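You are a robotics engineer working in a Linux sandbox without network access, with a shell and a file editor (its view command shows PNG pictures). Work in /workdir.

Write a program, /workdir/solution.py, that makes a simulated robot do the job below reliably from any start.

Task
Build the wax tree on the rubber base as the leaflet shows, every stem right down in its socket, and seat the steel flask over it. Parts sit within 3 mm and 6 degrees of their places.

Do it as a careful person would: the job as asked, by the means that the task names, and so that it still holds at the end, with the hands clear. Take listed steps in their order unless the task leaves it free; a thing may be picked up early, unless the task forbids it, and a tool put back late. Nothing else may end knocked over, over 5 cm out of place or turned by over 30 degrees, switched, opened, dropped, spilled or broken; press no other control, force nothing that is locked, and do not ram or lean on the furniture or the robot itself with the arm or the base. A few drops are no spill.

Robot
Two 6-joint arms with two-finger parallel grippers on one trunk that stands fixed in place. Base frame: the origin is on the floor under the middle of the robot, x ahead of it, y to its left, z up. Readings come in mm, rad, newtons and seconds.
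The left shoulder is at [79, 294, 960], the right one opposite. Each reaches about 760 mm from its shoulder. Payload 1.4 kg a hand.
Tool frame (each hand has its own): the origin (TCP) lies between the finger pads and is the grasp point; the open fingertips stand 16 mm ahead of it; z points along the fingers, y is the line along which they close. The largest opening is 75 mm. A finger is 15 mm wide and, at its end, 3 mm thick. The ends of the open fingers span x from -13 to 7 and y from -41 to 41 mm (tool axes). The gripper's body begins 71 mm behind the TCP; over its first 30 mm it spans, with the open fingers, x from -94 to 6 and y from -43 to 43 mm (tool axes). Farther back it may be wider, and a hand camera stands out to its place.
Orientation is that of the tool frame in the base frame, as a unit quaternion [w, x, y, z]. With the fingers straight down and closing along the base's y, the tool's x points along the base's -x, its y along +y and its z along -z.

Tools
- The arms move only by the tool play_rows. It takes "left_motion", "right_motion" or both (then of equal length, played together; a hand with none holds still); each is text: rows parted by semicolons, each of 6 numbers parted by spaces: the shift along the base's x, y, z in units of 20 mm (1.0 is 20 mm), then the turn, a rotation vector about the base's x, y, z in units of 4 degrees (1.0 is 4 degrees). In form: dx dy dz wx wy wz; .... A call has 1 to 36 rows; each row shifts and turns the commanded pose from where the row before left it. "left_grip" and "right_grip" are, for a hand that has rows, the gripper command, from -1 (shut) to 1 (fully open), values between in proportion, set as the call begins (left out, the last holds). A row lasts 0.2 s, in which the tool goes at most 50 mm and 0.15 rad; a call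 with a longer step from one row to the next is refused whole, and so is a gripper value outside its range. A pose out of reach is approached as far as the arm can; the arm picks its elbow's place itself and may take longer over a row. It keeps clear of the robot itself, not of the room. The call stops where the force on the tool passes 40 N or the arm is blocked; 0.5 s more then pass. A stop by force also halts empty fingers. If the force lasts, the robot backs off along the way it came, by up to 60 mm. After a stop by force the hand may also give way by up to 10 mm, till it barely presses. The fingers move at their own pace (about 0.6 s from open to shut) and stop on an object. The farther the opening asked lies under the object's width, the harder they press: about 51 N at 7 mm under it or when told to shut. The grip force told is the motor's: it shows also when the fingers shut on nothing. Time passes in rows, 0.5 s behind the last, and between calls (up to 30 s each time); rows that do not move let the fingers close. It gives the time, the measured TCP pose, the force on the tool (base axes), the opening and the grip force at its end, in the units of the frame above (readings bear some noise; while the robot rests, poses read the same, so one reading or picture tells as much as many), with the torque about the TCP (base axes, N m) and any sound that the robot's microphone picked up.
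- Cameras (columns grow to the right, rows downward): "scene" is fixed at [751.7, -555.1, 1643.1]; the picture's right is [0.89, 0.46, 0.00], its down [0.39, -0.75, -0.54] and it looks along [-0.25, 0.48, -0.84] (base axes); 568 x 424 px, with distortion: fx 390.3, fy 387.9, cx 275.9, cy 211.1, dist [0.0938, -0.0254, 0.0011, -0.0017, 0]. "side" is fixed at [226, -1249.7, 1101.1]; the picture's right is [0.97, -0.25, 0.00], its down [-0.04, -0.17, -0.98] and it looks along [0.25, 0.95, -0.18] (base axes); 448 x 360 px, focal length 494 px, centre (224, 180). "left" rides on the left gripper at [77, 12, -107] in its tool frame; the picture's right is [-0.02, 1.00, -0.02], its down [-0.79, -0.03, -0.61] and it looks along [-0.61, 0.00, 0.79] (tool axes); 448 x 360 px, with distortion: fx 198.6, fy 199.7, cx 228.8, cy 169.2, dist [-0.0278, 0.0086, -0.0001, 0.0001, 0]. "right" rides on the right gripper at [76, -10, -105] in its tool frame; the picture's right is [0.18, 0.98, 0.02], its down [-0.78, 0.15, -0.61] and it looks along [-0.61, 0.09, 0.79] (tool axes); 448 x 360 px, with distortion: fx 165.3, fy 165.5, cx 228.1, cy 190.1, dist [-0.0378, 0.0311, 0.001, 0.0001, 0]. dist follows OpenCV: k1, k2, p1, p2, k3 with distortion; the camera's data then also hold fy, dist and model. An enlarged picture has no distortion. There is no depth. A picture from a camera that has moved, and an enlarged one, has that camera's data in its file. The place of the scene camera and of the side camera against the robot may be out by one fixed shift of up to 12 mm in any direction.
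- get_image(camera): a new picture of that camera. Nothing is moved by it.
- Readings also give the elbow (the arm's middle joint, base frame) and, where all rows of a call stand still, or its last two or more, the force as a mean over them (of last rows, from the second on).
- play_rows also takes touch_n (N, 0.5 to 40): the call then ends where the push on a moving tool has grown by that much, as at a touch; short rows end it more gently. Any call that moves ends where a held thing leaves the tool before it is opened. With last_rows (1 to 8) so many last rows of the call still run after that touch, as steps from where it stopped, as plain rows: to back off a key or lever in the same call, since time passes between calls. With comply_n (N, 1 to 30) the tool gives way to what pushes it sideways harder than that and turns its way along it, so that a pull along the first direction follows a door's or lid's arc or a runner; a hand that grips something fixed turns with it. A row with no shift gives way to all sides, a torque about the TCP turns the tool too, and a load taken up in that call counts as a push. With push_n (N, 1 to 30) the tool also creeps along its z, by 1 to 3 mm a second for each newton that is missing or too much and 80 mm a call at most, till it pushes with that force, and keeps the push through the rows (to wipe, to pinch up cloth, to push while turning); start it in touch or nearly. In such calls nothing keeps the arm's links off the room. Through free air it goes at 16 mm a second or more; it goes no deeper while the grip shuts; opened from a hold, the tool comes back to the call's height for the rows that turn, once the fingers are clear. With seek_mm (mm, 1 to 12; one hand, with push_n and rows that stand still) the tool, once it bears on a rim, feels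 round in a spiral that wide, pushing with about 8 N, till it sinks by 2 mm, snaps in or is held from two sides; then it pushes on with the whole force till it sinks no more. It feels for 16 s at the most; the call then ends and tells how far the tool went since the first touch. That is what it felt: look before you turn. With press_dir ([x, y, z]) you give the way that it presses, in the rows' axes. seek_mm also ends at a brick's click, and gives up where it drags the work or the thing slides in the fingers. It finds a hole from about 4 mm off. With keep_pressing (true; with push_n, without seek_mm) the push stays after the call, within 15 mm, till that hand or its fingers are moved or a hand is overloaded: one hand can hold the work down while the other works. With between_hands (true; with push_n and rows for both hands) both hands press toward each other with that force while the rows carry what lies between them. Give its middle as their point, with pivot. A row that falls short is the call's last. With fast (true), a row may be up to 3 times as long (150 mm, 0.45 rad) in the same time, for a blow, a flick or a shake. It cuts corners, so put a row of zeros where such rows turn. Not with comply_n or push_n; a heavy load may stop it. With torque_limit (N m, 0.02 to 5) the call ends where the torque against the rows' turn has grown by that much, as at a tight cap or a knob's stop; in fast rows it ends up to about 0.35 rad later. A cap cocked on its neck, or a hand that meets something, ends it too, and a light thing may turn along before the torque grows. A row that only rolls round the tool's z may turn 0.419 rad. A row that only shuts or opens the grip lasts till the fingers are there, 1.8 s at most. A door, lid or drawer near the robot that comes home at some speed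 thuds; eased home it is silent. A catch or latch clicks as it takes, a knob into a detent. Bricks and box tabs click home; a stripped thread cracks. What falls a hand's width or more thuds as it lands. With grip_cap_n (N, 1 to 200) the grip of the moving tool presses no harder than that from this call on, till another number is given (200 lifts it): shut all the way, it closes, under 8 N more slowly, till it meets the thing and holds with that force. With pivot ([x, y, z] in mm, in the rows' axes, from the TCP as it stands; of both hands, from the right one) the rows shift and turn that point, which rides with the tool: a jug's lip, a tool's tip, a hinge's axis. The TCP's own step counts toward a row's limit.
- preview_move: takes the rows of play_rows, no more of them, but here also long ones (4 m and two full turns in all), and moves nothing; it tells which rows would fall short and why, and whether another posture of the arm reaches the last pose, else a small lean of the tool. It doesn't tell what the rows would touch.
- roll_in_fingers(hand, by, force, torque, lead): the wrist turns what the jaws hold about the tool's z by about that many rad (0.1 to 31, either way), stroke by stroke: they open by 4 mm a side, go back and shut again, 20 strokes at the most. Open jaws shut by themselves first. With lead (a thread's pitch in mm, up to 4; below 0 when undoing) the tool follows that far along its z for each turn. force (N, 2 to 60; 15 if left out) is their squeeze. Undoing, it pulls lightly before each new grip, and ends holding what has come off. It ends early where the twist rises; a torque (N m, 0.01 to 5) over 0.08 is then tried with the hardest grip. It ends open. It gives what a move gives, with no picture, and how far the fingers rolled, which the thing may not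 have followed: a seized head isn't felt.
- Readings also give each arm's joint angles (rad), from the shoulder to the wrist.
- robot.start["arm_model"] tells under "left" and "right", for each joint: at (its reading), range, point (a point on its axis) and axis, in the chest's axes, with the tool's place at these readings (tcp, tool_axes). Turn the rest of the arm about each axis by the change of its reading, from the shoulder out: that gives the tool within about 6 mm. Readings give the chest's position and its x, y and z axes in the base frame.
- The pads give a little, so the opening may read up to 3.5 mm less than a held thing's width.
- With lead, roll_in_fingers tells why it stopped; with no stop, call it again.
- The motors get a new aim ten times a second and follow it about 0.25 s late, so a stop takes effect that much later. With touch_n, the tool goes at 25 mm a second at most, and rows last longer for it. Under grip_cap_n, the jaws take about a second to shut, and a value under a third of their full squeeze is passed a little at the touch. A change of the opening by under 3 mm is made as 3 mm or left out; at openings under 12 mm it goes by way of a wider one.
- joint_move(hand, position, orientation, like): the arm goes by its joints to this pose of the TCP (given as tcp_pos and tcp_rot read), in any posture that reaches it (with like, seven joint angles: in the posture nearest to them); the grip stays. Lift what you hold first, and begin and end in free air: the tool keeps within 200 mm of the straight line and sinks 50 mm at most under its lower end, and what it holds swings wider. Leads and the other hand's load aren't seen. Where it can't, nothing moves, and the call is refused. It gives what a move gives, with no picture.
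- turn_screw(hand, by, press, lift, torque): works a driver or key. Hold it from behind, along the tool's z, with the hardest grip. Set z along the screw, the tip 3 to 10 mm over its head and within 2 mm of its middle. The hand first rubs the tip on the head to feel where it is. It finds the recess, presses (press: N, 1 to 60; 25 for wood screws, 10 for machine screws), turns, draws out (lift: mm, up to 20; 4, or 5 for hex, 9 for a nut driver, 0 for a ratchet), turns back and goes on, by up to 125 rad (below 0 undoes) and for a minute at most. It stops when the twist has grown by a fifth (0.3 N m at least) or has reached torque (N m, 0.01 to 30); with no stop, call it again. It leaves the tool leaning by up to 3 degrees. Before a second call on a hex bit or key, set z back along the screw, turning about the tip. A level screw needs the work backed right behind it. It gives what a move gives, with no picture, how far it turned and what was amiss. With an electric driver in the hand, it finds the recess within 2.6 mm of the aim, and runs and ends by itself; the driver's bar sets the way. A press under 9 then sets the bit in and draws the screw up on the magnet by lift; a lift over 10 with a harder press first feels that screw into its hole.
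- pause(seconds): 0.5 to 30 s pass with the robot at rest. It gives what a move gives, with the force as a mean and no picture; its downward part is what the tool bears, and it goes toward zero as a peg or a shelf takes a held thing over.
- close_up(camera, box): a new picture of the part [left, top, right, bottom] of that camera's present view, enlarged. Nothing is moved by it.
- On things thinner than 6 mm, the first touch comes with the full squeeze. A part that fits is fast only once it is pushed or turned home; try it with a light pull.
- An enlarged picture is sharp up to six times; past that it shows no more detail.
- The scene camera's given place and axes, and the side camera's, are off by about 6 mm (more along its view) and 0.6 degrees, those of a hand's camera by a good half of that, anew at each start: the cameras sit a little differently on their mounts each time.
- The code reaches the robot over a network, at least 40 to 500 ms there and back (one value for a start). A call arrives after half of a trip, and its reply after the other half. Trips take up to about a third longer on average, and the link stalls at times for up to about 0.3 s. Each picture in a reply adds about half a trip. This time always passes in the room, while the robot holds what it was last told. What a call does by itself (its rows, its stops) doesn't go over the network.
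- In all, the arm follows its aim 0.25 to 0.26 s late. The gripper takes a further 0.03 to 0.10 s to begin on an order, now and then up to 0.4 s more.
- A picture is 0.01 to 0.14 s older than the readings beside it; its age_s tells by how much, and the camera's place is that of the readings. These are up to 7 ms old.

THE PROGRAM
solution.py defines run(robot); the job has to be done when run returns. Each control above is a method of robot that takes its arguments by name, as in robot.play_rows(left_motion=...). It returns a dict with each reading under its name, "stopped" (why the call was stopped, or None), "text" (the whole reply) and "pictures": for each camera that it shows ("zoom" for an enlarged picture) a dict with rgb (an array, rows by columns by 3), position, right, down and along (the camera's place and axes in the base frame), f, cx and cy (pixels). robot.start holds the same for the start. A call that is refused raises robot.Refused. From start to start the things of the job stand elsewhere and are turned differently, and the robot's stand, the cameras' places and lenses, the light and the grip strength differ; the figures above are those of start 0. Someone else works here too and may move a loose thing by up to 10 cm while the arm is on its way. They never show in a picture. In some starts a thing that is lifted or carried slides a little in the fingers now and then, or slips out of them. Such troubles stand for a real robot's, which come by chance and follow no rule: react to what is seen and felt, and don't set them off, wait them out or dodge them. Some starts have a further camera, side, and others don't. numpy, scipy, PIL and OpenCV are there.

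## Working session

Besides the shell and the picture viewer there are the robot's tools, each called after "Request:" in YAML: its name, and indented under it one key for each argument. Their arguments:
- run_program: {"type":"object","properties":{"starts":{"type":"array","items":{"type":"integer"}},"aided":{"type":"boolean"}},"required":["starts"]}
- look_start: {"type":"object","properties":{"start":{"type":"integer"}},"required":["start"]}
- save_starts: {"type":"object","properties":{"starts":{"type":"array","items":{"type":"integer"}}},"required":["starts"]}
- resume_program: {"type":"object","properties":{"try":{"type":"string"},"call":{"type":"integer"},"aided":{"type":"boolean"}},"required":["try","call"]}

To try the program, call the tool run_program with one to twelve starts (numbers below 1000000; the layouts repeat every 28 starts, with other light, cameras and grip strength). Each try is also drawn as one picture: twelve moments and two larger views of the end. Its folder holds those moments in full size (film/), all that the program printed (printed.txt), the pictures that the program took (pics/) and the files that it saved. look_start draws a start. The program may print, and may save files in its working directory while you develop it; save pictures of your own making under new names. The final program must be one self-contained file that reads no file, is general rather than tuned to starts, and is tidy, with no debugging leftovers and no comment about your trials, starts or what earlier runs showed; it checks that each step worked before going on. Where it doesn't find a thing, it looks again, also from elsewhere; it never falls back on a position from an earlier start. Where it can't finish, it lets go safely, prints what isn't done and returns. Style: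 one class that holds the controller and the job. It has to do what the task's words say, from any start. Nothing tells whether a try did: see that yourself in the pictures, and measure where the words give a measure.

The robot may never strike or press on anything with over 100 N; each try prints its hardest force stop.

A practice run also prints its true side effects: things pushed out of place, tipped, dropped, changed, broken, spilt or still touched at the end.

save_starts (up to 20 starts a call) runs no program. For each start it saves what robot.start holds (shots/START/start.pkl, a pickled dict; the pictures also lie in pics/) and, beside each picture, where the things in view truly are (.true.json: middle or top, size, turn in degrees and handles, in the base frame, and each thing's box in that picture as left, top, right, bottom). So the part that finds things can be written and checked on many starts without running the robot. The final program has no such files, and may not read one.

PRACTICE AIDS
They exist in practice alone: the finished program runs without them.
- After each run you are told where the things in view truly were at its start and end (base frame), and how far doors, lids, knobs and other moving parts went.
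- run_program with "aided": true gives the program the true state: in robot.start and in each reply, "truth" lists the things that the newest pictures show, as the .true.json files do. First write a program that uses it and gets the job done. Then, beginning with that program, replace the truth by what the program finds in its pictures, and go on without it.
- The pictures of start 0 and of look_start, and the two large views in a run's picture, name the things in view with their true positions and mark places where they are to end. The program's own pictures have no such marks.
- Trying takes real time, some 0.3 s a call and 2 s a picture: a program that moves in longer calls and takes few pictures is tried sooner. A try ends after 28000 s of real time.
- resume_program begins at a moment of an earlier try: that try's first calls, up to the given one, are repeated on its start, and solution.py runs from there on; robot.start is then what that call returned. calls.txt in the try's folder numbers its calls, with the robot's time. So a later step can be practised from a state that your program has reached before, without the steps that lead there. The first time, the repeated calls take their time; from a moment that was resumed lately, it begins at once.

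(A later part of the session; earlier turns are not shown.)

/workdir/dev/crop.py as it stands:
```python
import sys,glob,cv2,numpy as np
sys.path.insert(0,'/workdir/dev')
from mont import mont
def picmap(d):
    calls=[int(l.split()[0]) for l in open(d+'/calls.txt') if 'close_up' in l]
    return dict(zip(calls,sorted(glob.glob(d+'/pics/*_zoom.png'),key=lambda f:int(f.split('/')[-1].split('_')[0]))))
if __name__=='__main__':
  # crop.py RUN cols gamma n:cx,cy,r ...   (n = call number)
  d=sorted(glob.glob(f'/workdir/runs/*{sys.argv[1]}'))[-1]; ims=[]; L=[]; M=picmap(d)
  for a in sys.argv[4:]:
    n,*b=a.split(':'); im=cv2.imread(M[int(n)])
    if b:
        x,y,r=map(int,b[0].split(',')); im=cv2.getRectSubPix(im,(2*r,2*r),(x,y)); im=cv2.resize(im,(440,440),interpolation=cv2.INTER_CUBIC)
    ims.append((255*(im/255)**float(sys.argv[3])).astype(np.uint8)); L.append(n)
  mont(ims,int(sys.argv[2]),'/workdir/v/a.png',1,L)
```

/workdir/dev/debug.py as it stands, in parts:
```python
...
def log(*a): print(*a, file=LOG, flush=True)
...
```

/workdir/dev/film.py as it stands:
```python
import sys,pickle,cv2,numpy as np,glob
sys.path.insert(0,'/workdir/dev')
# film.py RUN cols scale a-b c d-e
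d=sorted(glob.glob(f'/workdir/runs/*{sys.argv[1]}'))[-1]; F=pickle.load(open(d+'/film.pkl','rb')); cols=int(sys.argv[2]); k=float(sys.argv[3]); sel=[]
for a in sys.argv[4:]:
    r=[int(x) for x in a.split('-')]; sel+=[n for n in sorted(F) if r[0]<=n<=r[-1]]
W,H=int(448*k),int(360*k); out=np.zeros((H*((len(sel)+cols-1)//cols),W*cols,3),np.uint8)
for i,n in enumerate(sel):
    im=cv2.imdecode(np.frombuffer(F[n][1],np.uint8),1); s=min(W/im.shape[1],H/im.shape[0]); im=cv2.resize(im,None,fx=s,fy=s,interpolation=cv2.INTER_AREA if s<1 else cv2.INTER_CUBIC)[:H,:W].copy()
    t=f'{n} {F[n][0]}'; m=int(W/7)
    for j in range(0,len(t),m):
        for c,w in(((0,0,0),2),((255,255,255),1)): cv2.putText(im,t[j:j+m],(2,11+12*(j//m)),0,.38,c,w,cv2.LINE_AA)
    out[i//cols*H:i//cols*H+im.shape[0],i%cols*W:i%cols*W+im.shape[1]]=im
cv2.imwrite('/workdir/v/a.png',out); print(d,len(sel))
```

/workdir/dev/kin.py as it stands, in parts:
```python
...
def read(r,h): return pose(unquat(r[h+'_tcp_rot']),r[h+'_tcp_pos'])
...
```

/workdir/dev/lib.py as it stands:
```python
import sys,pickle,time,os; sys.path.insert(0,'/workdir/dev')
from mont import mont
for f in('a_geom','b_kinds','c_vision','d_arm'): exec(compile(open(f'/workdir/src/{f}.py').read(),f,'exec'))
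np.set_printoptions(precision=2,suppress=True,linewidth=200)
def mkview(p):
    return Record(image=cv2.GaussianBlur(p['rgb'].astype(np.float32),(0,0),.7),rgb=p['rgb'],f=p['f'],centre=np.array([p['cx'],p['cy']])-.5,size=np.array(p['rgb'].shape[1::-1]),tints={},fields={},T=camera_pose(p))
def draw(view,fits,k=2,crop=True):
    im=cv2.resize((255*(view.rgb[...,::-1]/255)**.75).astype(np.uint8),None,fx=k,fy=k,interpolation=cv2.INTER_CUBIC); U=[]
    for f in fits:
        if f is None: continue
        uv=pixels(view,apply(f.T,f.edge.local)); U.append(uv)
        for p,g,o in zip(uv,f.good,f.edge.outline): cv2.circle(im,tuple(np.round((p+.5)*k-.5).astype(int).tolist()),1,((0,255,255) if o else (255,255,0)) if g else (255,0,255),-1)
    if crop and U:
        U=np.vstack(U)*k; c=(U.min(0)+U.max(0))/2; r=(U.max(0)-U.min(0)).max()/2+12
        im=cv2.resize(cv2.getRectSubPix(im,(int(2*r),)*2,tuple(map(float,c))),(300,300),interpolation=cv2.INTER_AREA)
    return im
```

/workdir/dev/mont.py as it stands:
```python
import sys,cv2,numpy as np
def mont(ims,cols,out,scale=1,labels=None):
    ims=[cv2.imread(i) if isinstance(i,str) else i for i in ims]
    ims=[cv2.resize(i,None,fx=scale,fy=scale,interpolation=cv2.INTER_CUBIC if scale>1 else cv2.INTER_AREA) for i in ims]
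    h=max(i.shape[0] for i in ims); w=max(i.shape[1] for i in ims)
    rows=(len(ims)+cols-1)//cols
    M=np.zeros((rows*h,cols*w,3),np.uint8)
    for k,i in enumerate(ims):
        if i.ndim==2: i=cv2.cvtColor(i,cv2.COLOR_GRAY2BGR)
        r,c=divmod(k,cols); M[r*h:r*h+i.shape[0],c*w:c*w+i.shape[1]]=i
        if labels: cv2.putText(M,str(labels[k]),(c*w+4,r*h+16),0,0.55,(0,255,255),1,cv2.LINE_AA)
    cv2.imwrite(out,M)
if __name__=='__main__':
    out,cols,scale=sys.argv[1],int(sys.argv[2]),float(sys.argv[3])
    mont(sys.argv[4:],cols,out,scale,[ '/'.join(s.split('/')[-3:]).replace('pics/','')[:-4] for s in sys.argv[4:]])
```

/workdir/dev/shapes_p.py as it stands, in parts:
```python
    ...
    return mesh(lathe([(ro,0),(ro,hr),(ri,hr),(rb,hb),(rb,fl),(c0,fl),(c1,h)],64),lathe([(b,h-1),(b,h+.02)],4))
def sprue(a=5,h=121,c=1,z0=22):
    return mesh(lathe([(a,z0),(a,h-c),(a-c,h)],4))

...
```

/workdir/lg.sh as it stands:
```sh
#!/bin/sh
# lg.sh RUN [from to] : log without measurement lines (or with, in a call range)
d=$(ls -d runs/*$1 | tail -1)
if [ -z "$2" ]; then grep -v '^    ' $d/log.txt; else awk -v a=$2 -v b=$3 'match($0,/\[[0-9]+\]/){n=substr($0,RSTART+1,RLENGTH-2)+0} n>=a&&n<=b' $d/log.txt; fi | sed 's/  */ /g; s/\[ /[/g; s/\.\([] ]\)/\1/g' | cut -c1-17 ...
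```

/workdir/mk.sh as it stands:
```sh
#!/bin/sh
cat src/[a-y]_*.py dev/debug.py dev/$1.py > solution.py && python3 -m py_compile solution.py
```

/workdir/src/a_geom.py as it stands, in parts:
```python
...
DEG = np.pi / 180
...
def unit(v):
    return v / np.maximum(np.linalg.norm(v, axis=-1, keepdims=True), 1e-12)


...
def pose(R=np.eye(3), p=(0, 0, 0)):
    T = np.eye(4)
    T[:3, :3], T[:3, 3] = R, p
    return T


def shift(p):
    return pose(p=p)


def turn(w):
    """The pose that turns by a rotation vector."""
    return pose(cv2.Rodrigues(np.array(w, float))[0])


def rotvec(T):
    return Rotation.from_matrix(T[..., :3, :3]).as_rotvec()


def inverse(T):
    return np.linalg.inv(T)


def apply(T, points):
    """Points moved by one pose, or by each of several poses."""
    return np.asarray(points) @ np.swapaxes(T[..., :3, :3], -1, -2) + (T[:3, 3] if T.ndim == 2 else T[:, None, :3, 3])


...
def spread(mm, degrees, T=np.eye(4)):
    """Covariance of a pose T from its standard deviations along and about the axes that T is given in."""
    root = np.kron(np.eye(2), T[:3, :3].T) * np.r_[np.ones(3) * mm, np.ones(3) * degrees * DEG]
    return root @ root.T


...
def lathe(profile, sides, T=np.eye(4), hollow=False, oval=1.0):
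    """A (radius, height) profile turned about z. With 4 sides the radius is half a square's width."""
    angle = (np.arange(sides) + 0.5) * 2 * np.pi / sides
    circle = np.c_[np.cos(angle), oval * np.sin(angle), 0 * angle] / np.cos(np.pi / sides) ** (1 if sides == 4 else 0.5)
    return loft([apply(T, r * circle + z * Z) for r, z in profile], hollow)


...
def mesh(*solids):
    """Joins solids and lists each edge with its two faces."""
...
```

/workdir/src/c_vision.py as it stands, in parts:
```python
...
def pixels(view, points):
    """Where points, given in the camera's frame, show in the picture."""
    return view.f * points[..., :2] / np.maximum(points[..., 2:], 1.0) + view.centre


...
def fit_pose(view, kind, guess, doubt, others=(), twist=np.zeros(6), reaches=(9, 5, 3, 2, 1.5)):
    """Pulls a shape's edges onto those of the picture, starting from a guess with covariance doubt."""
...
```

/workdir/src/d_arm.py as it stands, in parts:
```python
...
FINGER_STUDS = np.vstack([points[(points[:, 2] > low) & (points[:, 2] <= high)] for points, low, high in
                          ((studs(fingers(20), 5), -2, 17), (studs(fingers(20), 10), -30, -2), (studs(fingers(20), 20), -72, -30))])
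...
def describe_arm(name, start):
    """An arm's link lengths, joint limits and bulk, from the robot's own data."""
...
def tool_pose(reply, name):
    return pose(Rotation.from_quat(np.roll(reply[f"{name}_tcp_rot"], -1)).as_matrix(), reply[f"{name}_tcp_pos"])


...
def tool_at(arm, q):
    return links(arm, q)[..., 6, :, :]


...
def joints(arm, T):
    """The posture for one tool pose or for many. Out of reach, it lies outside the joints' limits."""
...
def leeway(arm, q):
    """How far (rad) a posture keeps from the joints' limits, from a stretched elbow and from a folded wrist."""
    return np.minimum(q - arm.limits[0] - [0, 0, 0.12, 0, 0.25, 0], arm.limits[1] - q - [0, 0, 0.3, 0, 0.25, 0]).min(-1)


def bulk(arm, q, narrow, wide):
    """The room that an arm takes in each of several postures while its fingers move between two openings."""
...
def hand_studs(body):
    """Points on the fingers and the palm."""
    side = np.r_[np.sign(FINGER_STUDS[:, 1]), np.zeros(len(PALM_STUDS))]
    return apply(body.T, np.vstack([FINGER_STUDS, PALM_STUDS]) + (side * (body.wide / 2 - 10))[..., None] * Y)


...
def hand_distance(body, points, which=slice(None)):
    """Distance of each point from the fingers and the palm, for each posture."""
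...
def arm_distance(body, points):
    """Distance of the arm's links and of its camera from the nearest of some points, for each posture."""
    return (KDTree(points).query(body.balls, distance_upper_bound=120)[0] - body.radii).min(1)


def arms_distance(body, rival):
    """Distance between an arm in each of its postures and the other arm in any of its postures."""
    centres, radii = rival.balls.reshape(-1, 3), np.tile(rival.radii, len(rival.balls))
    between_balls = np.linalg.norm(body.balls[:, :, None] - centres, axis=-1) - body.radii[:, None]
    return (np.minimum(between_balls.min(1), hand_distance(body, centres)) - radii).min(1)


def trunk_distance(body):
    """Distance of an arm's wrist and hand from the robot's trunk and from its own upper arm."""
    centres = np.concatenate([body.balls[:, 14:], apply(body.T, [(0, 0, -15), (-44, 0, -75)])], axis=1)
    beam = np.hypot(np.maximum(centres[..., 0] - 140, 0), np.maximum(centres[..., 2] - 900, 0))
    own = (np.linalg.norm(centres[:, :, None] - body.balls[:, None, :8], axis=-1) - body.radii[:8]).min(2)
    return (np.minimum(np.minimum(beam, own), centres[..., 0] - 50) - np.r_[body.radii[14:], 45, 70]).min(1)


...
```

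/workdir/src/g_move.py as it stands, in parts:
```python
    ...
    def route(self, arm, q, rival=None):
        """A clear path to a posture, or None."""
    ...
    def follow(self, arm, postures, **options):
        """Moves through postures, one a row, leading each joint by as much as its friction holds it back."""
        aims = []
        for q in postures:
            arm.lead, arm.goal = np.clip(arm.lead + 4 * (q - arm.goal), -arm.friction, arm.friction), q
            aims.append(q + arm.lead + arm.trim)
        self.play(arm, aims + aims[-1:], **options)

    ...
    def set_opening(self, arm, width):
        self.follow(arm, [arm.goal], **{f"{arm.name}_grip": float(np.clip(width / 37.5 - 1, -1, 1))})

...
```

View /workdir/v/a.png

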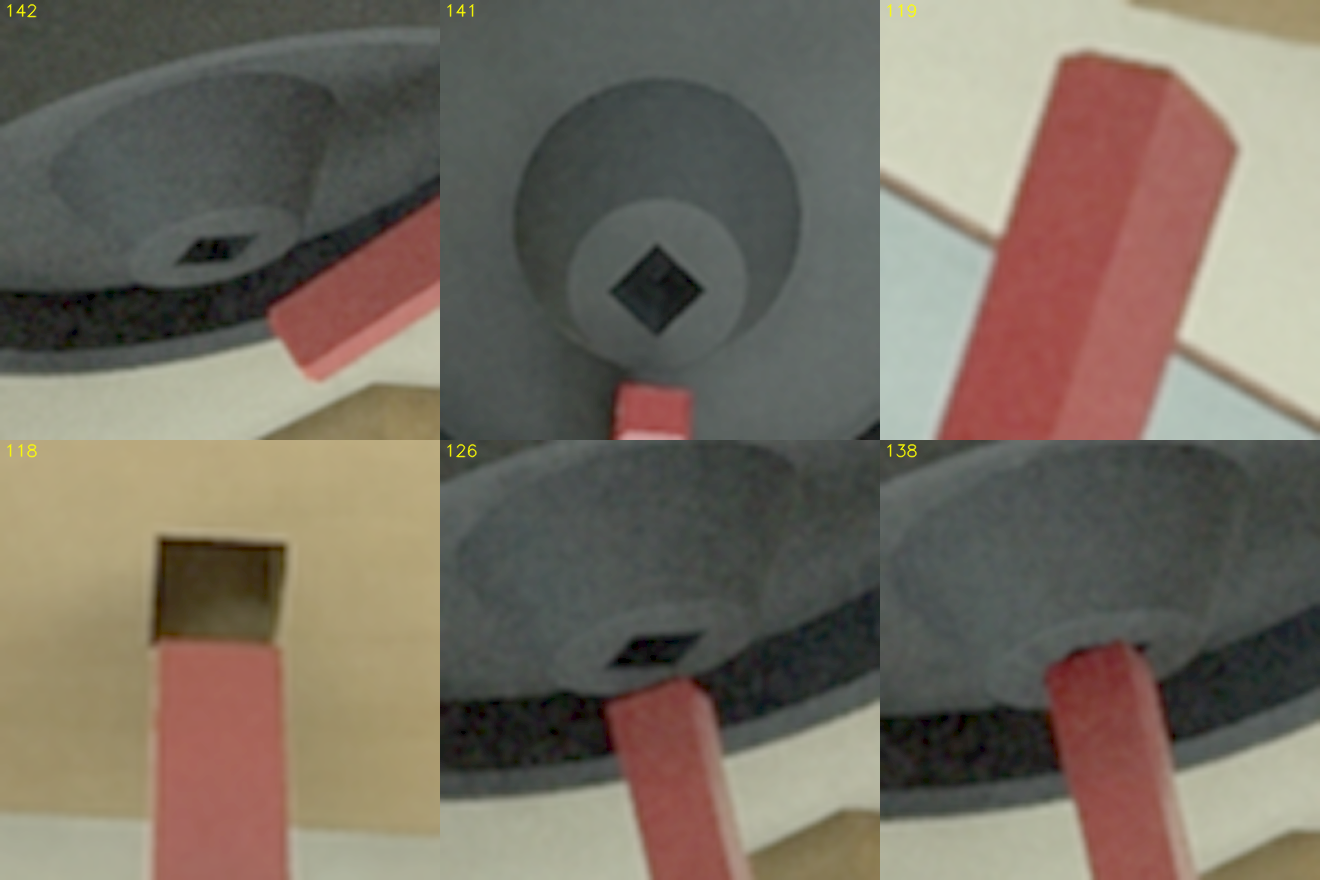

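```bash
cd /workdir
cat > dev/rfit.py <<'E'
exec(open('/workdir/dev/lib.py').read())
exec(open('/workdir/dev/shapes_p.py').read().split('def finger')[0])
import inspect,json,glob
from crop import picmap
# rfit.py fn name colour RUN:calls... k=v
fn=globals()[sys.argv[1]]; name,colour=sys.argv[2:4]; fixed=dict(a.split('=') for a in sys.argv[4:] if '=' in a)
P={k:float(fixed.get(k,v.default)) for k,v in inspect.signature(fn).parameters.items()}; free=[k for k in P if k not in fixed]
kind=Record(shape=fn(**P),colour=colour); items=[]
for a in [a for a in sys.argv[4:] if ':' in a]:
    r,c=a.split(':'); d=sorted(glob.glob(f'runs/*{r}'))[-1]; M=picmap(d); R=[[int(x) for x in y.split('-')] for y in c.split(',')]
    for m in pickle.load(open(d+'/meas.pkl','rb')):
        if m[2].startswith(name) and any(x[0]<=m[0]<=x[-1] for x in R) and m[1] in('left','right'):
            p=json.load(open(M[m[0]][:-3]+'json')); p['rgb']=cv2.imread(M[m[0]])[...,::-1].copy()
            items.append([m[0],mkview(p),Record(T=m[3]),m[9] if len(m)>9 else ()])
for it in range(8):
    H=np.eye(len(free)); b=np.zeros(len(free))
    D=np.array([(fn(**{**P,k:P[k]+.01}).points-kind.shape.points)/.01 for k in free])
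    for m in items:
        if m[2] is None: continue
        f=m[2]=fit_pose(m[1],kind,m[2].T,spread(10,4),m[3],reaches=(3,3,3) if it<4 else (3,2,1.5))
        if f is None or f.quality<.5: continue
        e=f.edge; d=e.share*D[:,e.ends[:,0]]+(1-e.share)*D[:,e.ends[:,1]]
        A=np.einsum('kni,ni->nk',d,f.slope[:,:3]); B=f.slope; w=f.weight[:,None]
        Bi=np.linalg.inv(B.T@(w*B)+np.diag([1e-3]*3+[1]*3+[16])); A2=A-B@Bi@(B.T@(w*A))
        H+=A.T@(w*A2); b+=A2.T@(f.weight*f.miss)
    for k,x in zip(free,np.linalg.solve(H,b)): P[k]+=x
    kind.shape=fn(**P)
sd=dict(zip(free,np.sqrt(np.diag(np.linalg.inv(H)))))
print(', '.join(f'{k}={v:.2f}({sd.get(k,0):.2f})' for k,v in P.items()))
print(' q',[(m[0],round(m[2].quality,2)) for m in items if m[2]],'bias',np.mean([m[2].bias for m in items if m[2]]))
sel=items[::max(1,len(items)//6)][:6]
def dr(m):
    im=draw(m[1],[m[2]],3,False); U=pixels(m[1],apply(m[2].T,m[2].edge.local))*3; c=(U.min(0)+U.max(0))/2; r=(U.max(0)-U.min(0)).max()/2+12
    return cv2.resize(cv2.getRectSubPix(im,(int(2*r),)*2,tuple(map(float,c))),(500,500),interpolation=cv2.INTER_AREA)
mont([dr(m) for m in sel if m[2]],3,'v/a.png',1,[m[0] for m in sel if m[2]])
E
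cat >> dev/shapes_p.py <<'E'
E
python3 - <<'E'
s=open('/workdir/dev/shapes_p.py').read()
s=s.replace("def sprue(a=5,h=121,c=1,z0=22):","def base2(ro=56,z0=0.8,hr=19.8,ri=53,rb=50.5,hb=17.3,fl=6.2,c0=22,c1=13.1,h=22):\n    return mesh(lathe([(ro,z0),(ro,hr),(ri,hr),(rb,hb),(rb,fl),(c0,fl),(c1,h)],64))\ndef sprue(a=5,h=121,c=1,z0=22):")
open('/workdir/dev/shapes_p.py','w').write(s)
E
export OMP_NUM_THREADS=1 OPENBLAS_NUM_THREADS=1; python3 dev/rfit.py base2 base black 016_start8:1-105,142 014_start20:1-999 014_start27:1-999 014_start7:1-999 ro=56 z0=0 2>&1 | sed 's/np.float64//g'
```

```text
Traceback (most recent call last):
  File "/workdir/dev/rfit.py", line 11, in <module>
    for m in pickle.load(open(d+'/meas.pkl','rb')):
                         ~~~~^^^^^^^^^^^^^^^^^^^^
FileNotFoundError: [Errno 2] No such file or directory: 'runs/014_start20/meas.pkl'
```

View /workdir/v/a.png

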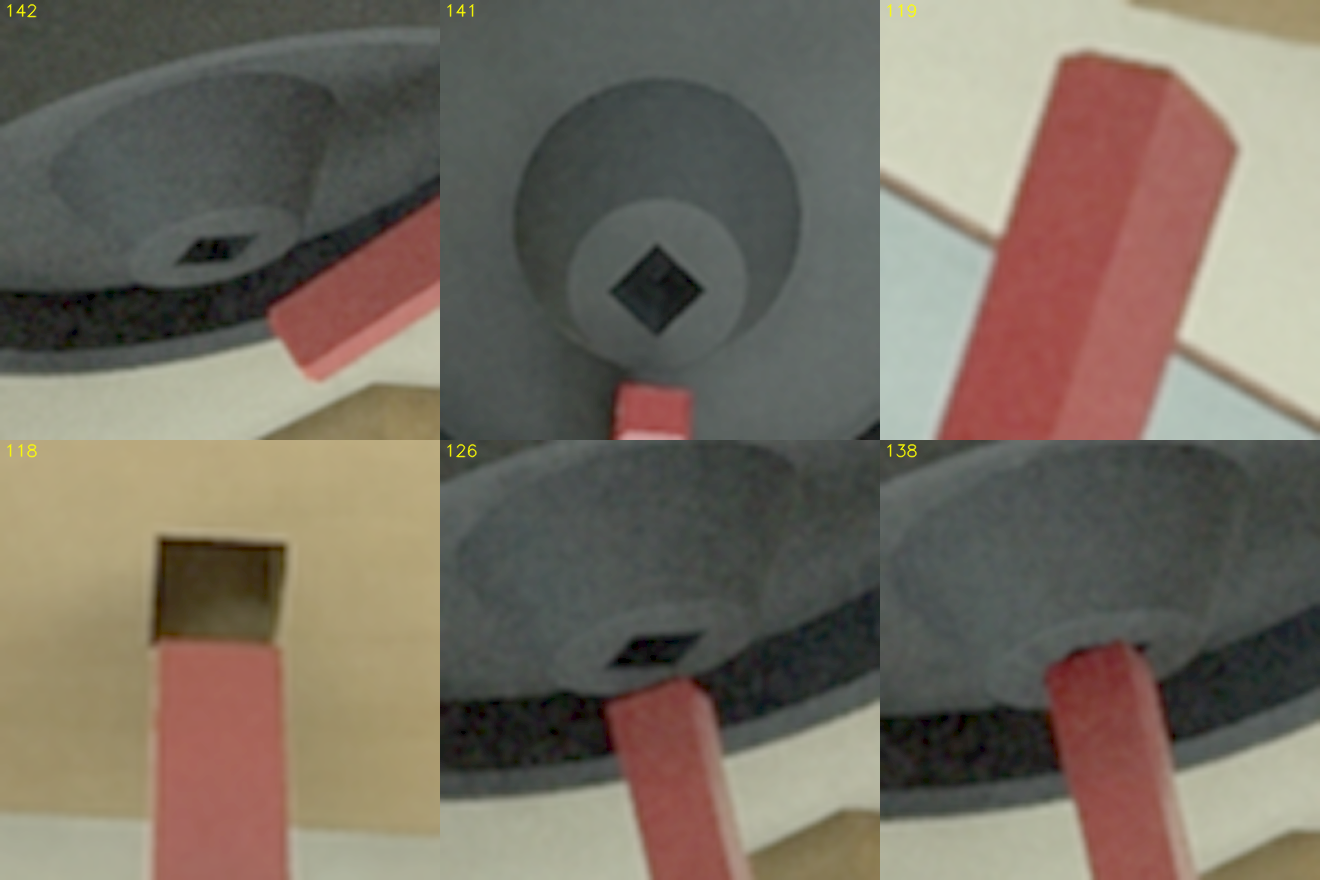

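```bash
cd /workdir && export OMP_NUM_THREADS=1 OPENBLAS_NUM_THREADS=1; python3 dev/rfit.py base2 base black 016_start8:1-105,122-126,142 ro=56 z0=0 2>&1 | sed 's/np.float64//g'
```

```text
ro=56.00(0.00), z0=0.00(0.00), hr=19.16(0.05), ri=52.96(0.03), rb=50.46(0.03), hb=16.49(0.06), fl=5.44(0.06), c0=21.95(0.04), c1=13.01(0.06), h=20.77(0.08)
 q [(47, (0.97)), (57, (0.98)), (76, (0.91)), (81, (0.89)), (87, (0.98)), (93, (0.98)), (99, (0.97)), (122, (0.9)), (123, (0.78)), (125, (0.89)), (126, (0.75)), (142, (0.68))] bias -0.22642222761527406
```

View /workdir/v/a.png

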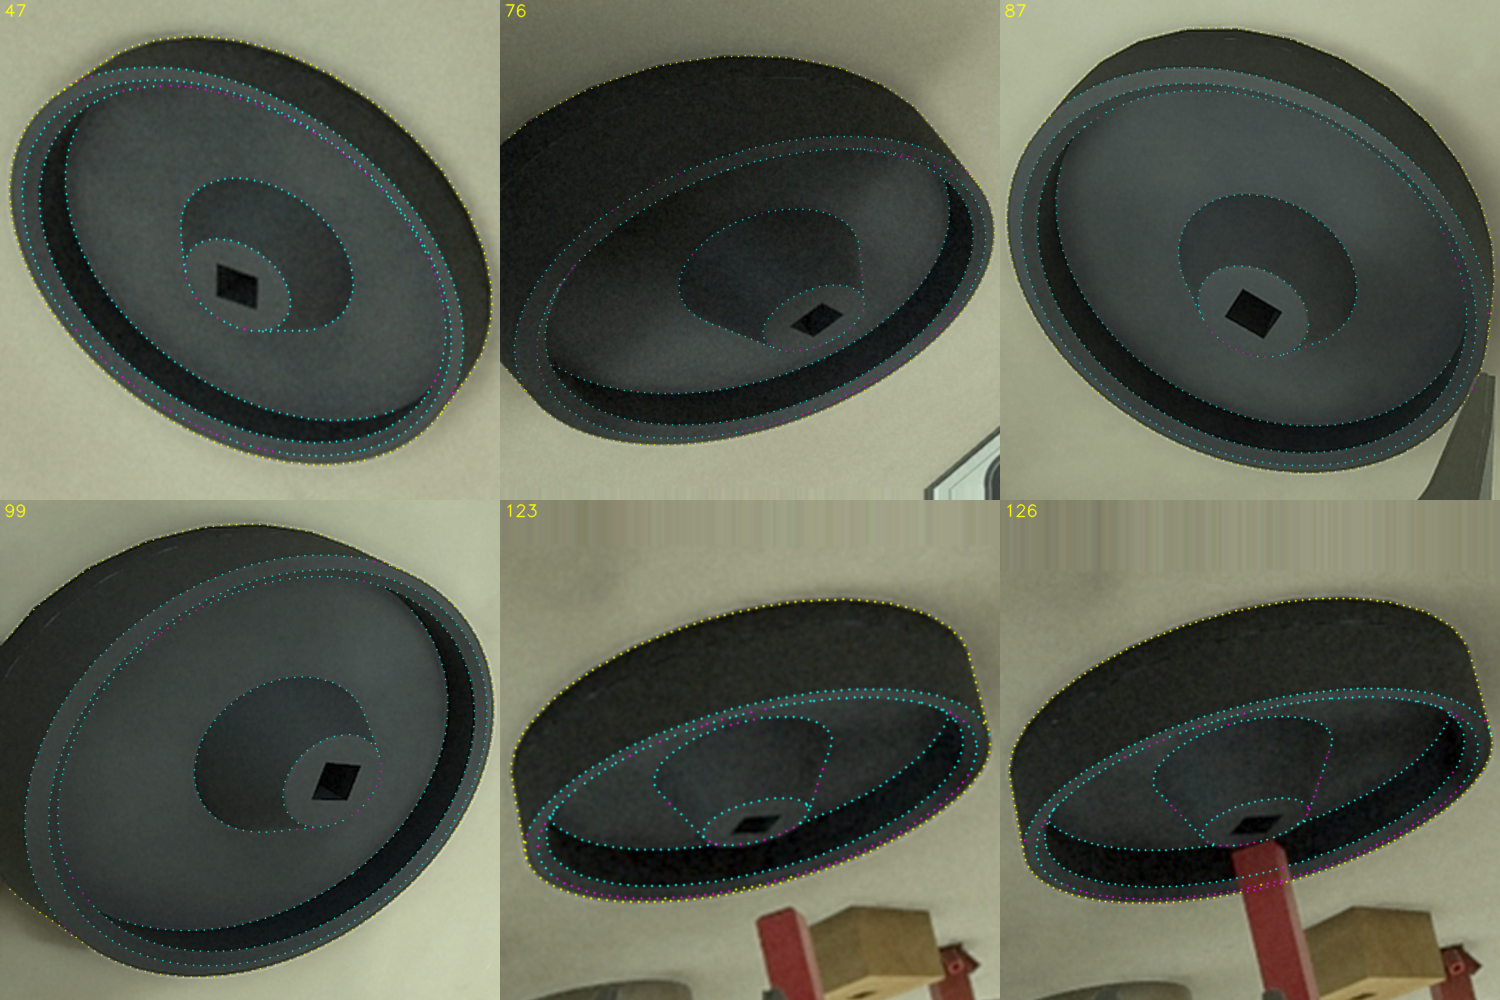

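```bash
cd /workdir && export OMP_NUM_THREADS=1 && python3 dev/film.py 016_start8 4 1 149-159; ./lg.sh 016_start8 146 159
```

```text
/workdir/runs/016_start8 8
 [146] left hub q0.82 n418 m1 [1.2 -1.4 0.9 -0.5 -0.2 0 ]
 [147] right hub q0.95 n478 m5 [-1.5 -1.4 -1.5 0.8 0.2 -0.8]
 [149] left hub q0.84 n411 m4 [-2.9 -1 1.2 -0 -0.1 -0.9]
 [150] right hub q0.91 n352 m1 [-0.6 -0.4 0.4 0.1 -0.1 -0.1]
 dock [-1.42 3.51 2.06] [-0.56 -0.29 -0.69]
 [152] left hub q0.46 n239 m4 NO [-1 1.5 -0.6 0.1 -0.1 -0.5]
 [153] right hub - NO 
 dock [-1.58 2.24 0.17] [-0.4 -0.11 -0.28]
[154] !! ["left joints allow a turn about the tool's z of: [1.92, -2.094]", 'heard: crack']
 closed 11.9 52.9
 [155] left hub q0.44 n208 m10 NO [4.4 3.2 -0.5 -1.8 -1 7.4]
 [156] right hub q0.64 n185 m18 [2.5 5.8 1.5 -0.7 2.3 4.8]
 [158] left hub q0.48 n199 m11 NO [3.4 1.6 -1.9 2.9 -3.2 3.4]
 [159] right hub q0.67 n188 m3 [4.3 1.9 -2.4 0.6 -0.7 -0.4]
 in hand [0.48 6.96 0.58 -0.18 1.8 3.62]
```

View /workdir/v/a.png

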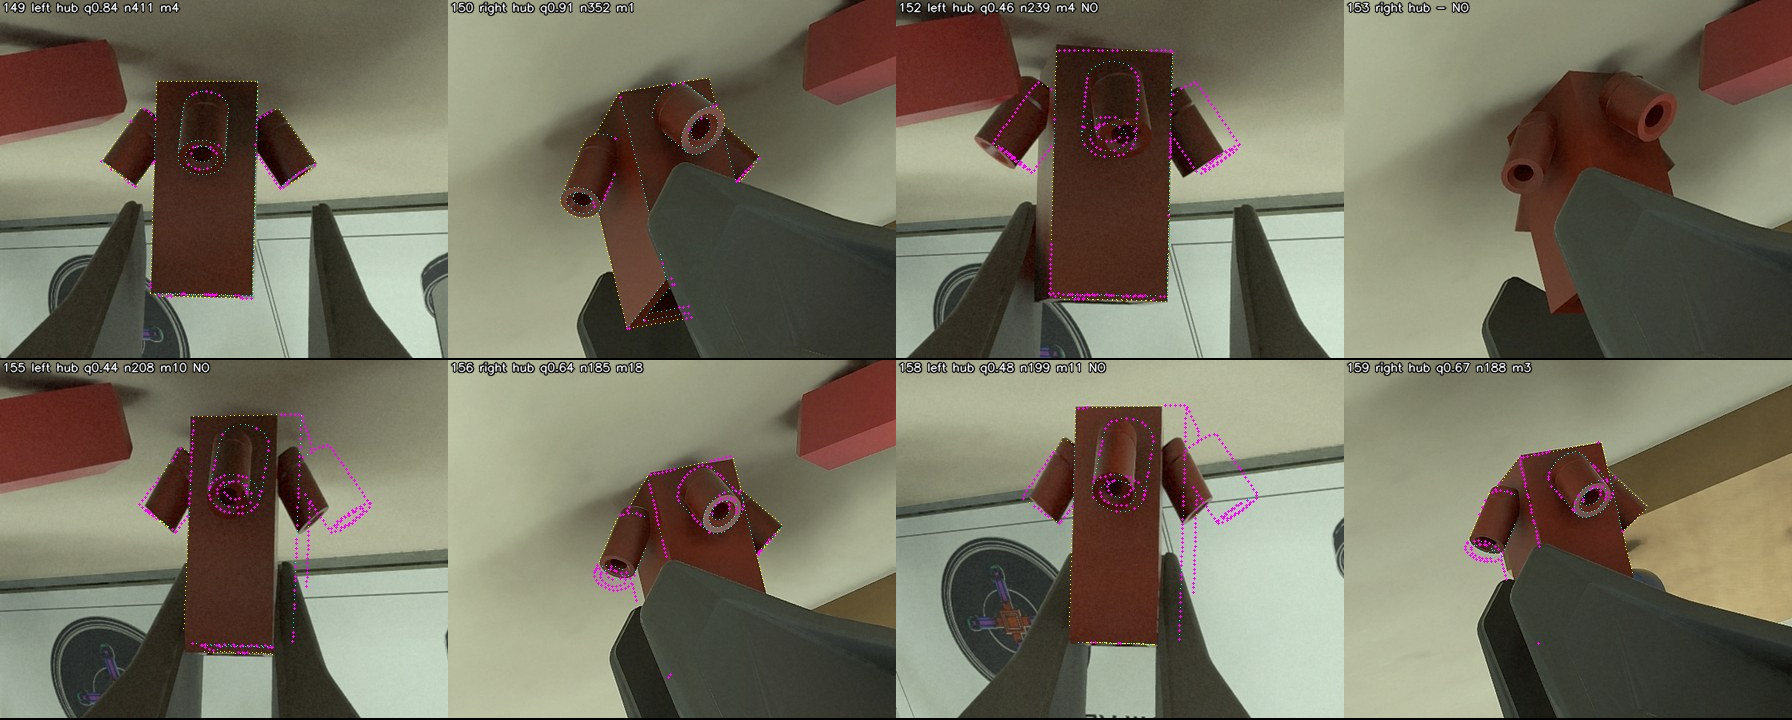

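```bash
cd /workdir && export OMP_NUM_THREADS=1 && python3 - <<'E'
exec(open('dev/lib.py').read())
S,tape=pickle.load(open('runs/016_start8/tape.pkl','rb'))
arm=describe_arm('right',S); print(arm.limits)
for i in range(333,345):
    n,k,r=tape[i]
    if n!='play_rows': continue
    key=[x for x in k if 'motion' in x][0]; rows=np.array([[float(v) for v in x.split()] for x in k[key].split(';')])
    print(i+1,key,len(rows),rows.sum(0)*[20,20,20,4,4,4], r if isinstance(r,str) else (r['clock'],r['stopped'],r['right_tcp_pos'],joints(arm,tool_pose(r,'right')),r['right_ft_force'],r['right_gripper_width']))
    if i in(341,342,343) : print((rows*[20,20,20,4,4,4]).round(0)[:8])
print([k for k in tape[340][2]])
E
```

```text
[[-2.58 -3.11 -0.21 -1.3  -1.54 -2.06]
 [ 3.02  0.49  2.81  1.78  1.54  2.06]]
335 right_motion 2 [0. 0. 0. 0. 0. 0.] (435.7, None, [494.7, 38.8, 789.5], array([ 0.63, -0.46,  0.65,  1.04,  0.25, -0.6 ]), [0.6, 0.3, 2.2], 5.2)
338 right_motion 13 [-0.3  -0.2  46.6   0.29 -0.4   0.  ] (439.6, None, [491.2, 36.3, 818.4], array([ 0.63, -0.49,  0.59,  1.15,  0.25, -0.6 ]), [-1.2, -0.5, -0.8], 5.2)
341 left_motion 30 [ -90.2  -171.1    57.    -56.44   30.54   22.17] (446.7, None, [491.3, 36.3, 818.4], array([ 0.63, -0.49,  0.59,  1.15,  0.25, -0.6 ]), [-1.0, -0.4, -0.9], 5.2)
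342 right_motion 36 [ -67.2  -173.5   170.6     3.84   39.3  -120.09] (447.9, None, [495.0, 37.3, 826.2], array([ 0.63, -0.49,  0.56,  1.17,  0.25, -0.6 ]), [0.0, -0.9, -0.3], 5.2)
[[  3.  -0.   5.   0.  -1.  -0.]
 [ -1.  -1.   6.   0.   0.  -0.]
 [ -3.  -2.  16.   0.   0.  -0.]
 [ -5.  -4.  24.   0.   0.  -0.]
 [ -7.  -5.  28.   0.   0.  -0.]
 [ -9.  -6.  29.   0.   0.  -0.]
 [-10.  -7.  27.   0.   0.  -0.]
 [ -9.  -7.  22.   0.   0.  -0.]]
343 right_motion 18 [  -0.6   -23.2  -178.9     0.11    6.47  -19.88] (451.1, None, [521.4, 36.0, 780.0], array([ 0.58, -0.39,  0.58,  0.97,  0.23, -0.29]), [-2.8, -1.9, 9.5], 4.9)
[[ 0. -5. -1.  0.  1. -4.]
 [ 0. -4. -1.  0.  1. -4.]
 [ 0. -4. -1.  0.  1. -3.]
 [ 0. -3. -0.  0.  1. -3.]
 [ 0. -3. -0.  0.  1. -2.]
 [ 0. -2. -0.  0.  0. -2.]
 [ 0. -1. -0.  0.  0. -1.]
 [-0. -0. -0. -0.  0. -0.]]
345 right_motion 12 [-232.5  -148.9   -50.7   -11.17   31.46 -121.98] row 1 steps farther than a row can; nothing moved
['stopped', 'clock', 'left_tcp_pos', 'left_tcp_rot', 'left_ft_force', 'left_wrist_torque', 'left_gripper_width', 'left_gripper_force', 'left_joint angles', 'left_elbow', 'left hand out of reach, approached as far as the arm can', 'right_tcp_pos', 'right_tcp_rot', 'right_ft_force', 'right_wrist_torque', 'right_gripper_width', 'right_gripper_force', 'right_joint angles', 'right_elbow', "left joints allow a turn about the tool's z of", 'chest position', 'chest axes', 'pictures']
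```

```bash
cd /workdir && export OMP_NUM_THREADS=1 && python3 - <<'E'
exec(open('dev/lib.py').read())
S,tape=pickle.load(open('runs/016_start8/tape.pkl','rb'))
std=set(tape[334][2]); arm=describe_arm('left',S)
last=0
for i,(n,k,r) in enumerate(tape):
    if isinstance(r,str): continue
    if n=='play_rows':
        key=[x for x in k if 'motion' in x][0]; m=len(k[key].split(';')); e=r['clock']-last-0.2*m-.5
        x={a:b for a,b in r.items() if a not in std and 'allow a turn' not in a}
        if x or e<0: print(i+1,key,m,round(e,1),x, joints(arm,tool_pose(r,'left')))
    last=r['clock']
k=tape[340][1]; rows=np.array([[float(v) for v in x.split()] for x in k['left_motion'].split(';')])
T=tool_pose(tape[339][2],'left') if 'left_tcp_pos' in tape[339][2] else tool_pose(tape[337][2],'left')
for j,r in enumerate(rows):
    T=pose((turn(r[3:]*4*DEG)@T)[:3,:3],T[:3,3]+20*r[:3])
    if j%5==0 or j==len(rows)-1: print(joints(arm,T),T[:3,3])
print(tape[340][2]['left_tcp_pos'],tape[340][2]['left_elbow'],tape[340][2]['right_elbow'],tape[340][2]['right_tcp_pos'])
R=describe_arm('right',S)
for i in(337,340,341,342):
    r=tape[i][2]; a=bulk(arm,joints(arm,tool_pose(r,'left')),0,20); b=bulk(R,joints(R,tool_pose(r,'right')),0,20)
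    D=np.linalg.norm(a.balls[0][:,None]-b.balls[0],axis=-1)-a.radii[:,None]-b.radii
    print(i+1,arms_distance(a,b),arms_distance(b,a),trunk_distance(a),np.unravel_index(D.argmin(),D.shape),D.min())
E
```

```text
Traceback (most recent call last):
  File "<stdin>", line 11, in <module>
KeyError: 'clock'
```

```bash
cd /workdir && export OMP_NUM_THREADS=1 && python3 - <<'E'
exec(open('dev/lib.py').read())
S,tape=pickle.load(open('runs/016_start8/tape.pkl','rb'))
std=set(tape[334][2]); arm=describe_arm('left',S)
last=0
for i,(n,k,r) in enumerate(tape):
    if isinstance(r,str): continue
    if n=='play_rows':
        key=[x for x in k if 'motion' in x][0]; m=len(k[key].split(';')); e=r['clock']-last-0.2*m-.5
        x={a:b for a,b in r.items() if a not in std and 'allow a turn' not in a}
        if x or e<0: print(i+1,key,m,round(e,1),x, joints(arm,tool_pose(r,'left')))
        last=r['clock']
k=tape[340][1]; rows=np.array([[float(v) for v in x.split()] for x in k['left_motion'].split(';')])
T=tool_pose(tape[337][2],'left')
for j,r in enumerate(rows):
    T=pose((turn(r[3:]*4*DEG)@T)[:3,:3],T[:3,3]+20*r[:3])
    if j%5==0 or j==len(rows)-1: print(joints(arm,T),T[:3,3])
print(tape[340][2]['left_tcp_pos'],tape[340][2]['left_elbow'],tape[340][2]['right_elbow'],tape[340][2]['right_tcp_pos'])
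R=describe_arm('right',S)
for i in(337,340,341,342):
    r=tape[i][2]; a=bulk(arm,joints(arm,tool_pose(r,'left')),0,20); b=bulk(R,joints(R,tool_pose(r,'right')),0,20)
    D=np.linalg.norm(a.balls[0][:,None]-b.balls[0],axis=-1)-a.radii[:,None]-b.radii
    print(i+1,arms_distance(a,b),arms_distance(b,a),trunk_distance(a),np.unravel_index(D.argmin(),D.shape),D.min())
E
```

```text
154 left_motion 2 0.8 {'heard': 'crack'} [-0.65 -0.52  1.06  0.18 -0.12  0.07]
341 left_motion 30 0.6 {'left hand out of reach, approached as far as the arm can': 'row 26 (row 26: the arm would meet the other arm; short by 19.0 mm and 0.0 rad)'} [-1.12 -1.56  1.78  0.61  0.49 -1.56]
342 right_motion 36 -6.5 {'right hand out of reach, approached as far as the arm can': 'row 2 (row 2: the arm would meet the other arm; short by 6.0 mm and 0.0 rad)'} [-1.12 -1.56  1.78  0.61  0.49 -1.56]
343 right_motion 18 -0.9 {'right hand out of reach, approached as far as the arm can': 'row 13 (row 13: the arm would meet the other arm; short by 13.0 mm and 0.0 rad)'} [-1.12 -1.56  1.78  0.61  0.49 -1.56]
[-0.84 -1.36  2.39 -0.42  0.66 -0.15] [366.3 102.7 845.2]
[-0.84 -1.67  2.16  0.09  0.66 -0.15] [377.   90.7 950.4]
[-0.86 -1.77  2.05  0.34  0.65 -0.22] [364.7  89.3 989.3]
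[-0.96 -1.68  1.94  0.45  0.59 -0.74] [337.3  21.2 985. ]
[-1.09 -1.58  1.8   0.6   0.52 -1.36] [296.4 -52.1 988.5]
[-1.13 -1.52  1.81  0.57  0.49 -1.58] [280.8 -74.8 971.8]
[-1.13 -1.42  1.99  0.29  0.49 -1.58] [279.8 -72.6 903.6]
[284.0, -70.6, 987.5] [71.1, 278.1, 1224.1] [264.9, -151.1, 1084.1] [491.3, 36.3, 818.4]
338 [98.89] [137.58] [68.01] (np.int64(16), np.int64(10)) 137.5805356125352
341 [31.53] [63.38] [68.93] (np.int64(16), np.int64(7)) 63.38385858168283
342 [31.98] [63.8] [68.93] (np.int64(16), np.int64(7)) 63.798170009726874
343 [37.13] [77.54] [68.93] (np.int64(18), np.int64(3)) 77.53549647908488
```

```bash
cd /workdir
cat > dev/x4.py <<'E'
def rows_of(T0,Ts):
    out=[]
    for T in Ts:
        step, spin = np.round(T[:3, 3] - T0[:3, 3], 1), np.round(rotvec(T @ inverse(T0)), 3)
        T0 = pose((turn(spin) @ T0)[:3, :3], T0[:3, 3] + step)
        out.append(" ".join(f"{value:.6f}" for value in np.r_[step / 20, spin / (4 * DEG)]))
    return ";".join(out)
def main(b):
    L,R=b.arms; rng=np.random.default_rng(1); data=[]
    b.set_opening(L,20); b.set_opening(R,23)
    b.follow(L,b.route(L,L.home+[.5,0,0,0,0,0]))
    for k,(p,w) in enumerate((((400,0,900),(0,0,0)),((400,0,900),(45,0,0)),((380,0,920),(70,-20,0)),((490,36,850),(15,-10,0)),((330,0,900),(30,0,60)))):
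        T=shift(p)@turn(np.array(w)*DEG)@turn(np.pi*Y); q=joints(R,T); log(q,leeway(R,q))
        b.follow(R,b.route(R,q)); rb=bulk(R,R.read,23,23); n=0
        while n<70:
            ball=rng.random()<.4
            Tt=pose(Rotation.random(random_state=rng).as_matrix(),rb.balls[0][rng.integers(4,len(rb.radii))] if ball else apply(R.T,10*Z)+rng.normal(0,4,3))
            back=Tt[:3,2] if not ball else unit(Tt[:3,2]+rng.normal(0,.6,3))
            Ts=np.array([shift(-s*back)@Tt for s in np.arange(300,0,-3.)]); qs=joints(L,Ts); lb=bulk(L,qs,20,20)
            d=np.minimum(arms_distance(lb,rb),hand_distance(lb,hand_studs(rb)[0]).min(1)); d=np.minimum(d,arm_distance(lb,hand_studs(rb)[0]))
            e=np.argmax(d<-3) if (d<-3).any() else len(d)
            if e<30 or leeway(L,qs[e-30:e]).min()<.05 or trunk_distance(lb)[e-30:e].min()<20: continue
            pre=np.linspace(L.goal,qs[e-30],7)[1:-1]; pb=bulk(L,pre,20,20)
            if arms_distance(pb,rb).min()<40: continue
            Ts=np.concatenate([tool_at(L,pre),Ts[e-30:e]]); r=b.robot.preview_move(left_motion=rows_of(L.sent,Ts)); n+=1
            data.append((R.read,Ts,r['text']))
    pickle.dump(data,open('guard.pkl','wb')); print(data[0][2]); print({k:v for k,v in r.items() if k!='text'})
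E
./mk.sh x4
```

```text
(no output)
```

Request:
run_program:
  starts: [8]

```text
start 8: the program ran to its end; ended at 106 s after 358 calls; force stops 0; side effects: none; picture: runs/017_start8/film.png
truly, at the start (base frame, mm): rubber sprue base middle [401.0, -113.0, 753.0], turned -24.0 degrees; square wax sprue middle [441.0, -312.0, 811.0], turned 134.0 degrees; wax sprue hub middle [496.0, -392.0, 759.0], turned -97.0 degrees; signet ring pattern middle [348.0, 31.0, 746.0], turned 113.0 degrees; signet ring pattern middle [471.0, 276.0, 746.0], turned -98.0 degrees; signet ring pattern middle [314.0, 192.0, 746.0], turned 40.0 degrees; signet ring pattern middle [613.0, 218.0, 746.0], turned -82.0 degrees; wax sprue hub middle [286.0, -228.0, 759.0], turned -90.0 degrees; wide band pattern middle [514.0, 164.0, 767.0], turned -140.0 degrees; wide band pattern middle [552.0, 28.0, 767.0], turned 26.0 degrees; wide band pattern middle [505.0, 77.0, 767.0], turned 130.0 degrees; wide band pattern middle [561.0, 115.0, 767.0], turned 10.0 degrees; wax sprue hub middle [545.0, -89.0, 759.0], turned 45.0 degrees; solitaire pattern middle [566.0, 159.0, 767.0], turned -66.0 degrees; solitaire pattern middle [501.0, 33.0, 767.0], turned 74.0 degrees; solitaire pattern middle [557.0, 71.0, 767.0], turned 96.0 degrees
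truly, at the end (base frame, mm): rubber sprue base middle [401.0, -113.0, 753.0], turned -24.0 degrees; square wax sprue middle [441.0, -312.0, 811.0], turned 134.0 degrees; wax sprue hub middle [496.0, -392.0, 759.0], turned -97.0 degrees; signet ring pattern middle [348.0, 31.0, 746.0], turned 113.0 degrees; signet ring pattern middle [471.0, 276.0, 746.0], turned -98.0 degrees; signet ring pattern middle [314.0, 192.0, 746.0], turned 40.0 degrees; signet ring pattern middle [613.0, 218.0, 746.0], turned -82.0 degrees; wax sprue hub middle [286.0, -228.0, 759.0], turned -90.0 degrees; wide band pattern middle [514.0, 164.0, 767.0], turned -140.0 degrees; wide band pattern middle [552.0, 28.0, 767.0], turned 26.0 degrees; wide band pattern middle [505.0, 77.0, 767.0], turned 130.0 degrees; wide band pattern middle [561.0, 115.0, 767.0], turned 10.0 degrees; wax sprue hub middle [545.0, -89.0, 759.0], turned 45.0 degrees; solitaire pattern middle [566.0, 159.0, 767.0], turned -66.0 degrees; solitaire pattern middle [501.0, 33.0, 767.0], turned 74.0 degrees; solitaire pattern middle [557.0, 71.0, 767.0], turned 96.0 degrees
every row is in reach
{'stopped': None, 'left hand would fall short': 'row 32, 33, 34, 35 (row 32: the arm would meet the other arm; short by 6.0 mm and 0.0 rad; no clear posture reaches the last pose from here)', 'pictures': {}}
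calls 358 time 108 wait 76
```

```bash
cd /workdir && export OMP_NUM_THREADS=1 && cat > dev/g1.py <<'E'
exec(open('dev/lib.py').read())
import re,collections
S,tape=pickle.load(open('runs/017_start8/tape.pkl','rb')); data=pickle.load(open('runs/017_start8/guard.pkl','rb'))
L,R=describe_arm('left',S),describe_arm('right',S)
name=['up']*6+['fore']*8+['wrist']*3+['j6','cam']+['stalk']*5
res=collections.defaultdict(list); free=collections.defaultdict(list); why=collections.Counter()
for q,Ts,t in data:
    m=re.search(r'\(row (\d+): ([^;]*)',t); why[m and m[2]]+=1
    if m and 'other arm' not in m[2]: continue
    n=int(m[1]) if m else len(Ts)+1
    rb=bulk(R,q,23,23); lb=bulk(L,joints(L,Ts),20,20); hs=hand_studs(rb)[0]; ls=hand_studs(lb); nf=len(FINGER_STUDS)
    D=collections.defaultdict(lambda:np.full(len(Ts),999.))
    def put(a,b,d): k=tuple(sorted((a,b))); D[k]=np.minimum(D[k],d)
    for i,a in enumerate(name):
        for j,b in enumerate(name): put(a,b,np.linalg.norm(lb.balls[:,i]-rb.balls[0,j],axis=1)-lb.radii[i]-rb.radii[j])
        for b,s in(('fing',slice(nf)),('palm',slice(nf,None))):
            put(a,b,np.linalg.norm(lb.balls[:,i,None]-hs[s],axis=2).min(1)-lb.radii[i]); put(a,b,np.linalg.norm(rb.balls[0,i]-ls[:,s],axis=2).min(1)-lb.radii[i])
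    for a,s in(('fing',slice(nf)),('palm',slice(nf,None))):
        for b,u in(('fing',slice(nf)),('palm',slice(nf,None))): put(a,b,KDTree(hs[s]).query(ls[:,u])[0].min(1))
    if m and n>6: k=min(D,key=lambda k:D[k][n-1]); res[k].append(round(D[k][n-1]))
    if n>1:
        for k in D: free[k].append(round(D[k][:n-1].min()))
print(why)
for k in free:
    if res[k] or min(free[k])<30: print(k,'stop',sorted(res[k]),'free',sorted(free[k])[:8])
E
python3 dev/g1.py
```

```text
Counter({None: 252, 'the arm would meet the other arm': 98})
('fing', 'up') stop [28, 34, 40] free [31, 37, 42, 46, 53, 60, 62, 63]
('fore', 'wrist') stop [] free [8, 13, 15, 18, 19, 21, 22, 25]
('fore', 'j6') stop [] free [26, 43, 43, 46, 48, 49, 49, 51]
('cam', 'fore') stop [7, 40] free [10, 32, 42, 51, 54, 57, 59, 65]
('fore', 'stalk') stop [] free [20, 47, 58, 65, 67, 70, 70, 70]
('fing', 'fore') stop [-3, -2, -2, 0, 1, 1, 1, 1, 1, 2, 2, 3, 3, 4, 4, 4, 5, 5, 6, 6, 7, 7, 8, 10, 10, 10, 10, 11, 11, 13, 14, 15, 15, 16, 17, 18, 19, 20, 24, 25, 26, 27, 32, 38, 38] free [0, 0, 0, 3, 3, 3, 4, 4]
('fore', 'palm') stop [13, 15, 17, 20] free [0, 6, 12, 12, 13, 16, 16, 19]
('cam', 'wrist') stop [] free [27, 27, 35, 37, 37, 38, 39, 39]
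('fing', 'wrist') stop [-2, -1, 2, 2, 3, 7, 7, 7, 9, 10, 10, 12, 12, 13, 15, 16] free [-3, -3, -2, -2, 1, 1, 2, 3]
('palm', 'wrist') stop [-2, -2, 1, 3, 4, 5] free [-2, -1, 3, 5, 5, 6, 6, 9]
('cam', 'j6') stop [] free [20, 25, 25, 26, 32, 35, 37, 37]
('fing', 'j6') stop [-2] free [-3, -2, -2, -2, -2, -2, -1, -1]
('j6', 'palm') stop [] free [4, 11, 12, 13, 15, 16, 16, 16]
('cam', 'cam') stop [] free [-2, 5, 6, 16, 18, 20, 23, 24]
('cam', 'stalk') stop [] free [-2, 9, 10, 10, 14, 27, 30, 36]
('cam', 'fing') stop [10, 25] free [-6, -2, -2, -2, -2, -2, -2, -2]
('cam', 'palm') stop [] free [-2, -1, -1, 1, 2, 3, 3, 4]
('stalk', 'stalk') stop [] free [20, 21, 30, 30, 34, 41, 46, 48]
('fing', 'stalk') stop [0, 4] free [-5, -3, -3, -2, -2, -2, -2, -2]
('palm', 'stalk') stop [] free [-2, -1, 1, 2, 3, 3, 3, 4]
('fing', 'fing') stop [2, 2, 2, 3, 7, 8] free [0, 0, 0, 0, 0, 0, 0, 0]
('fing', 'palm') stop [2, 4, 5, 5, 7, 8, 12] free [1, 1, 1, 1, 1, 1, 1, 1]
('palm', 'palm') stop [] free [4, 6, 7, 7, 7, 7, 8, 8]
```

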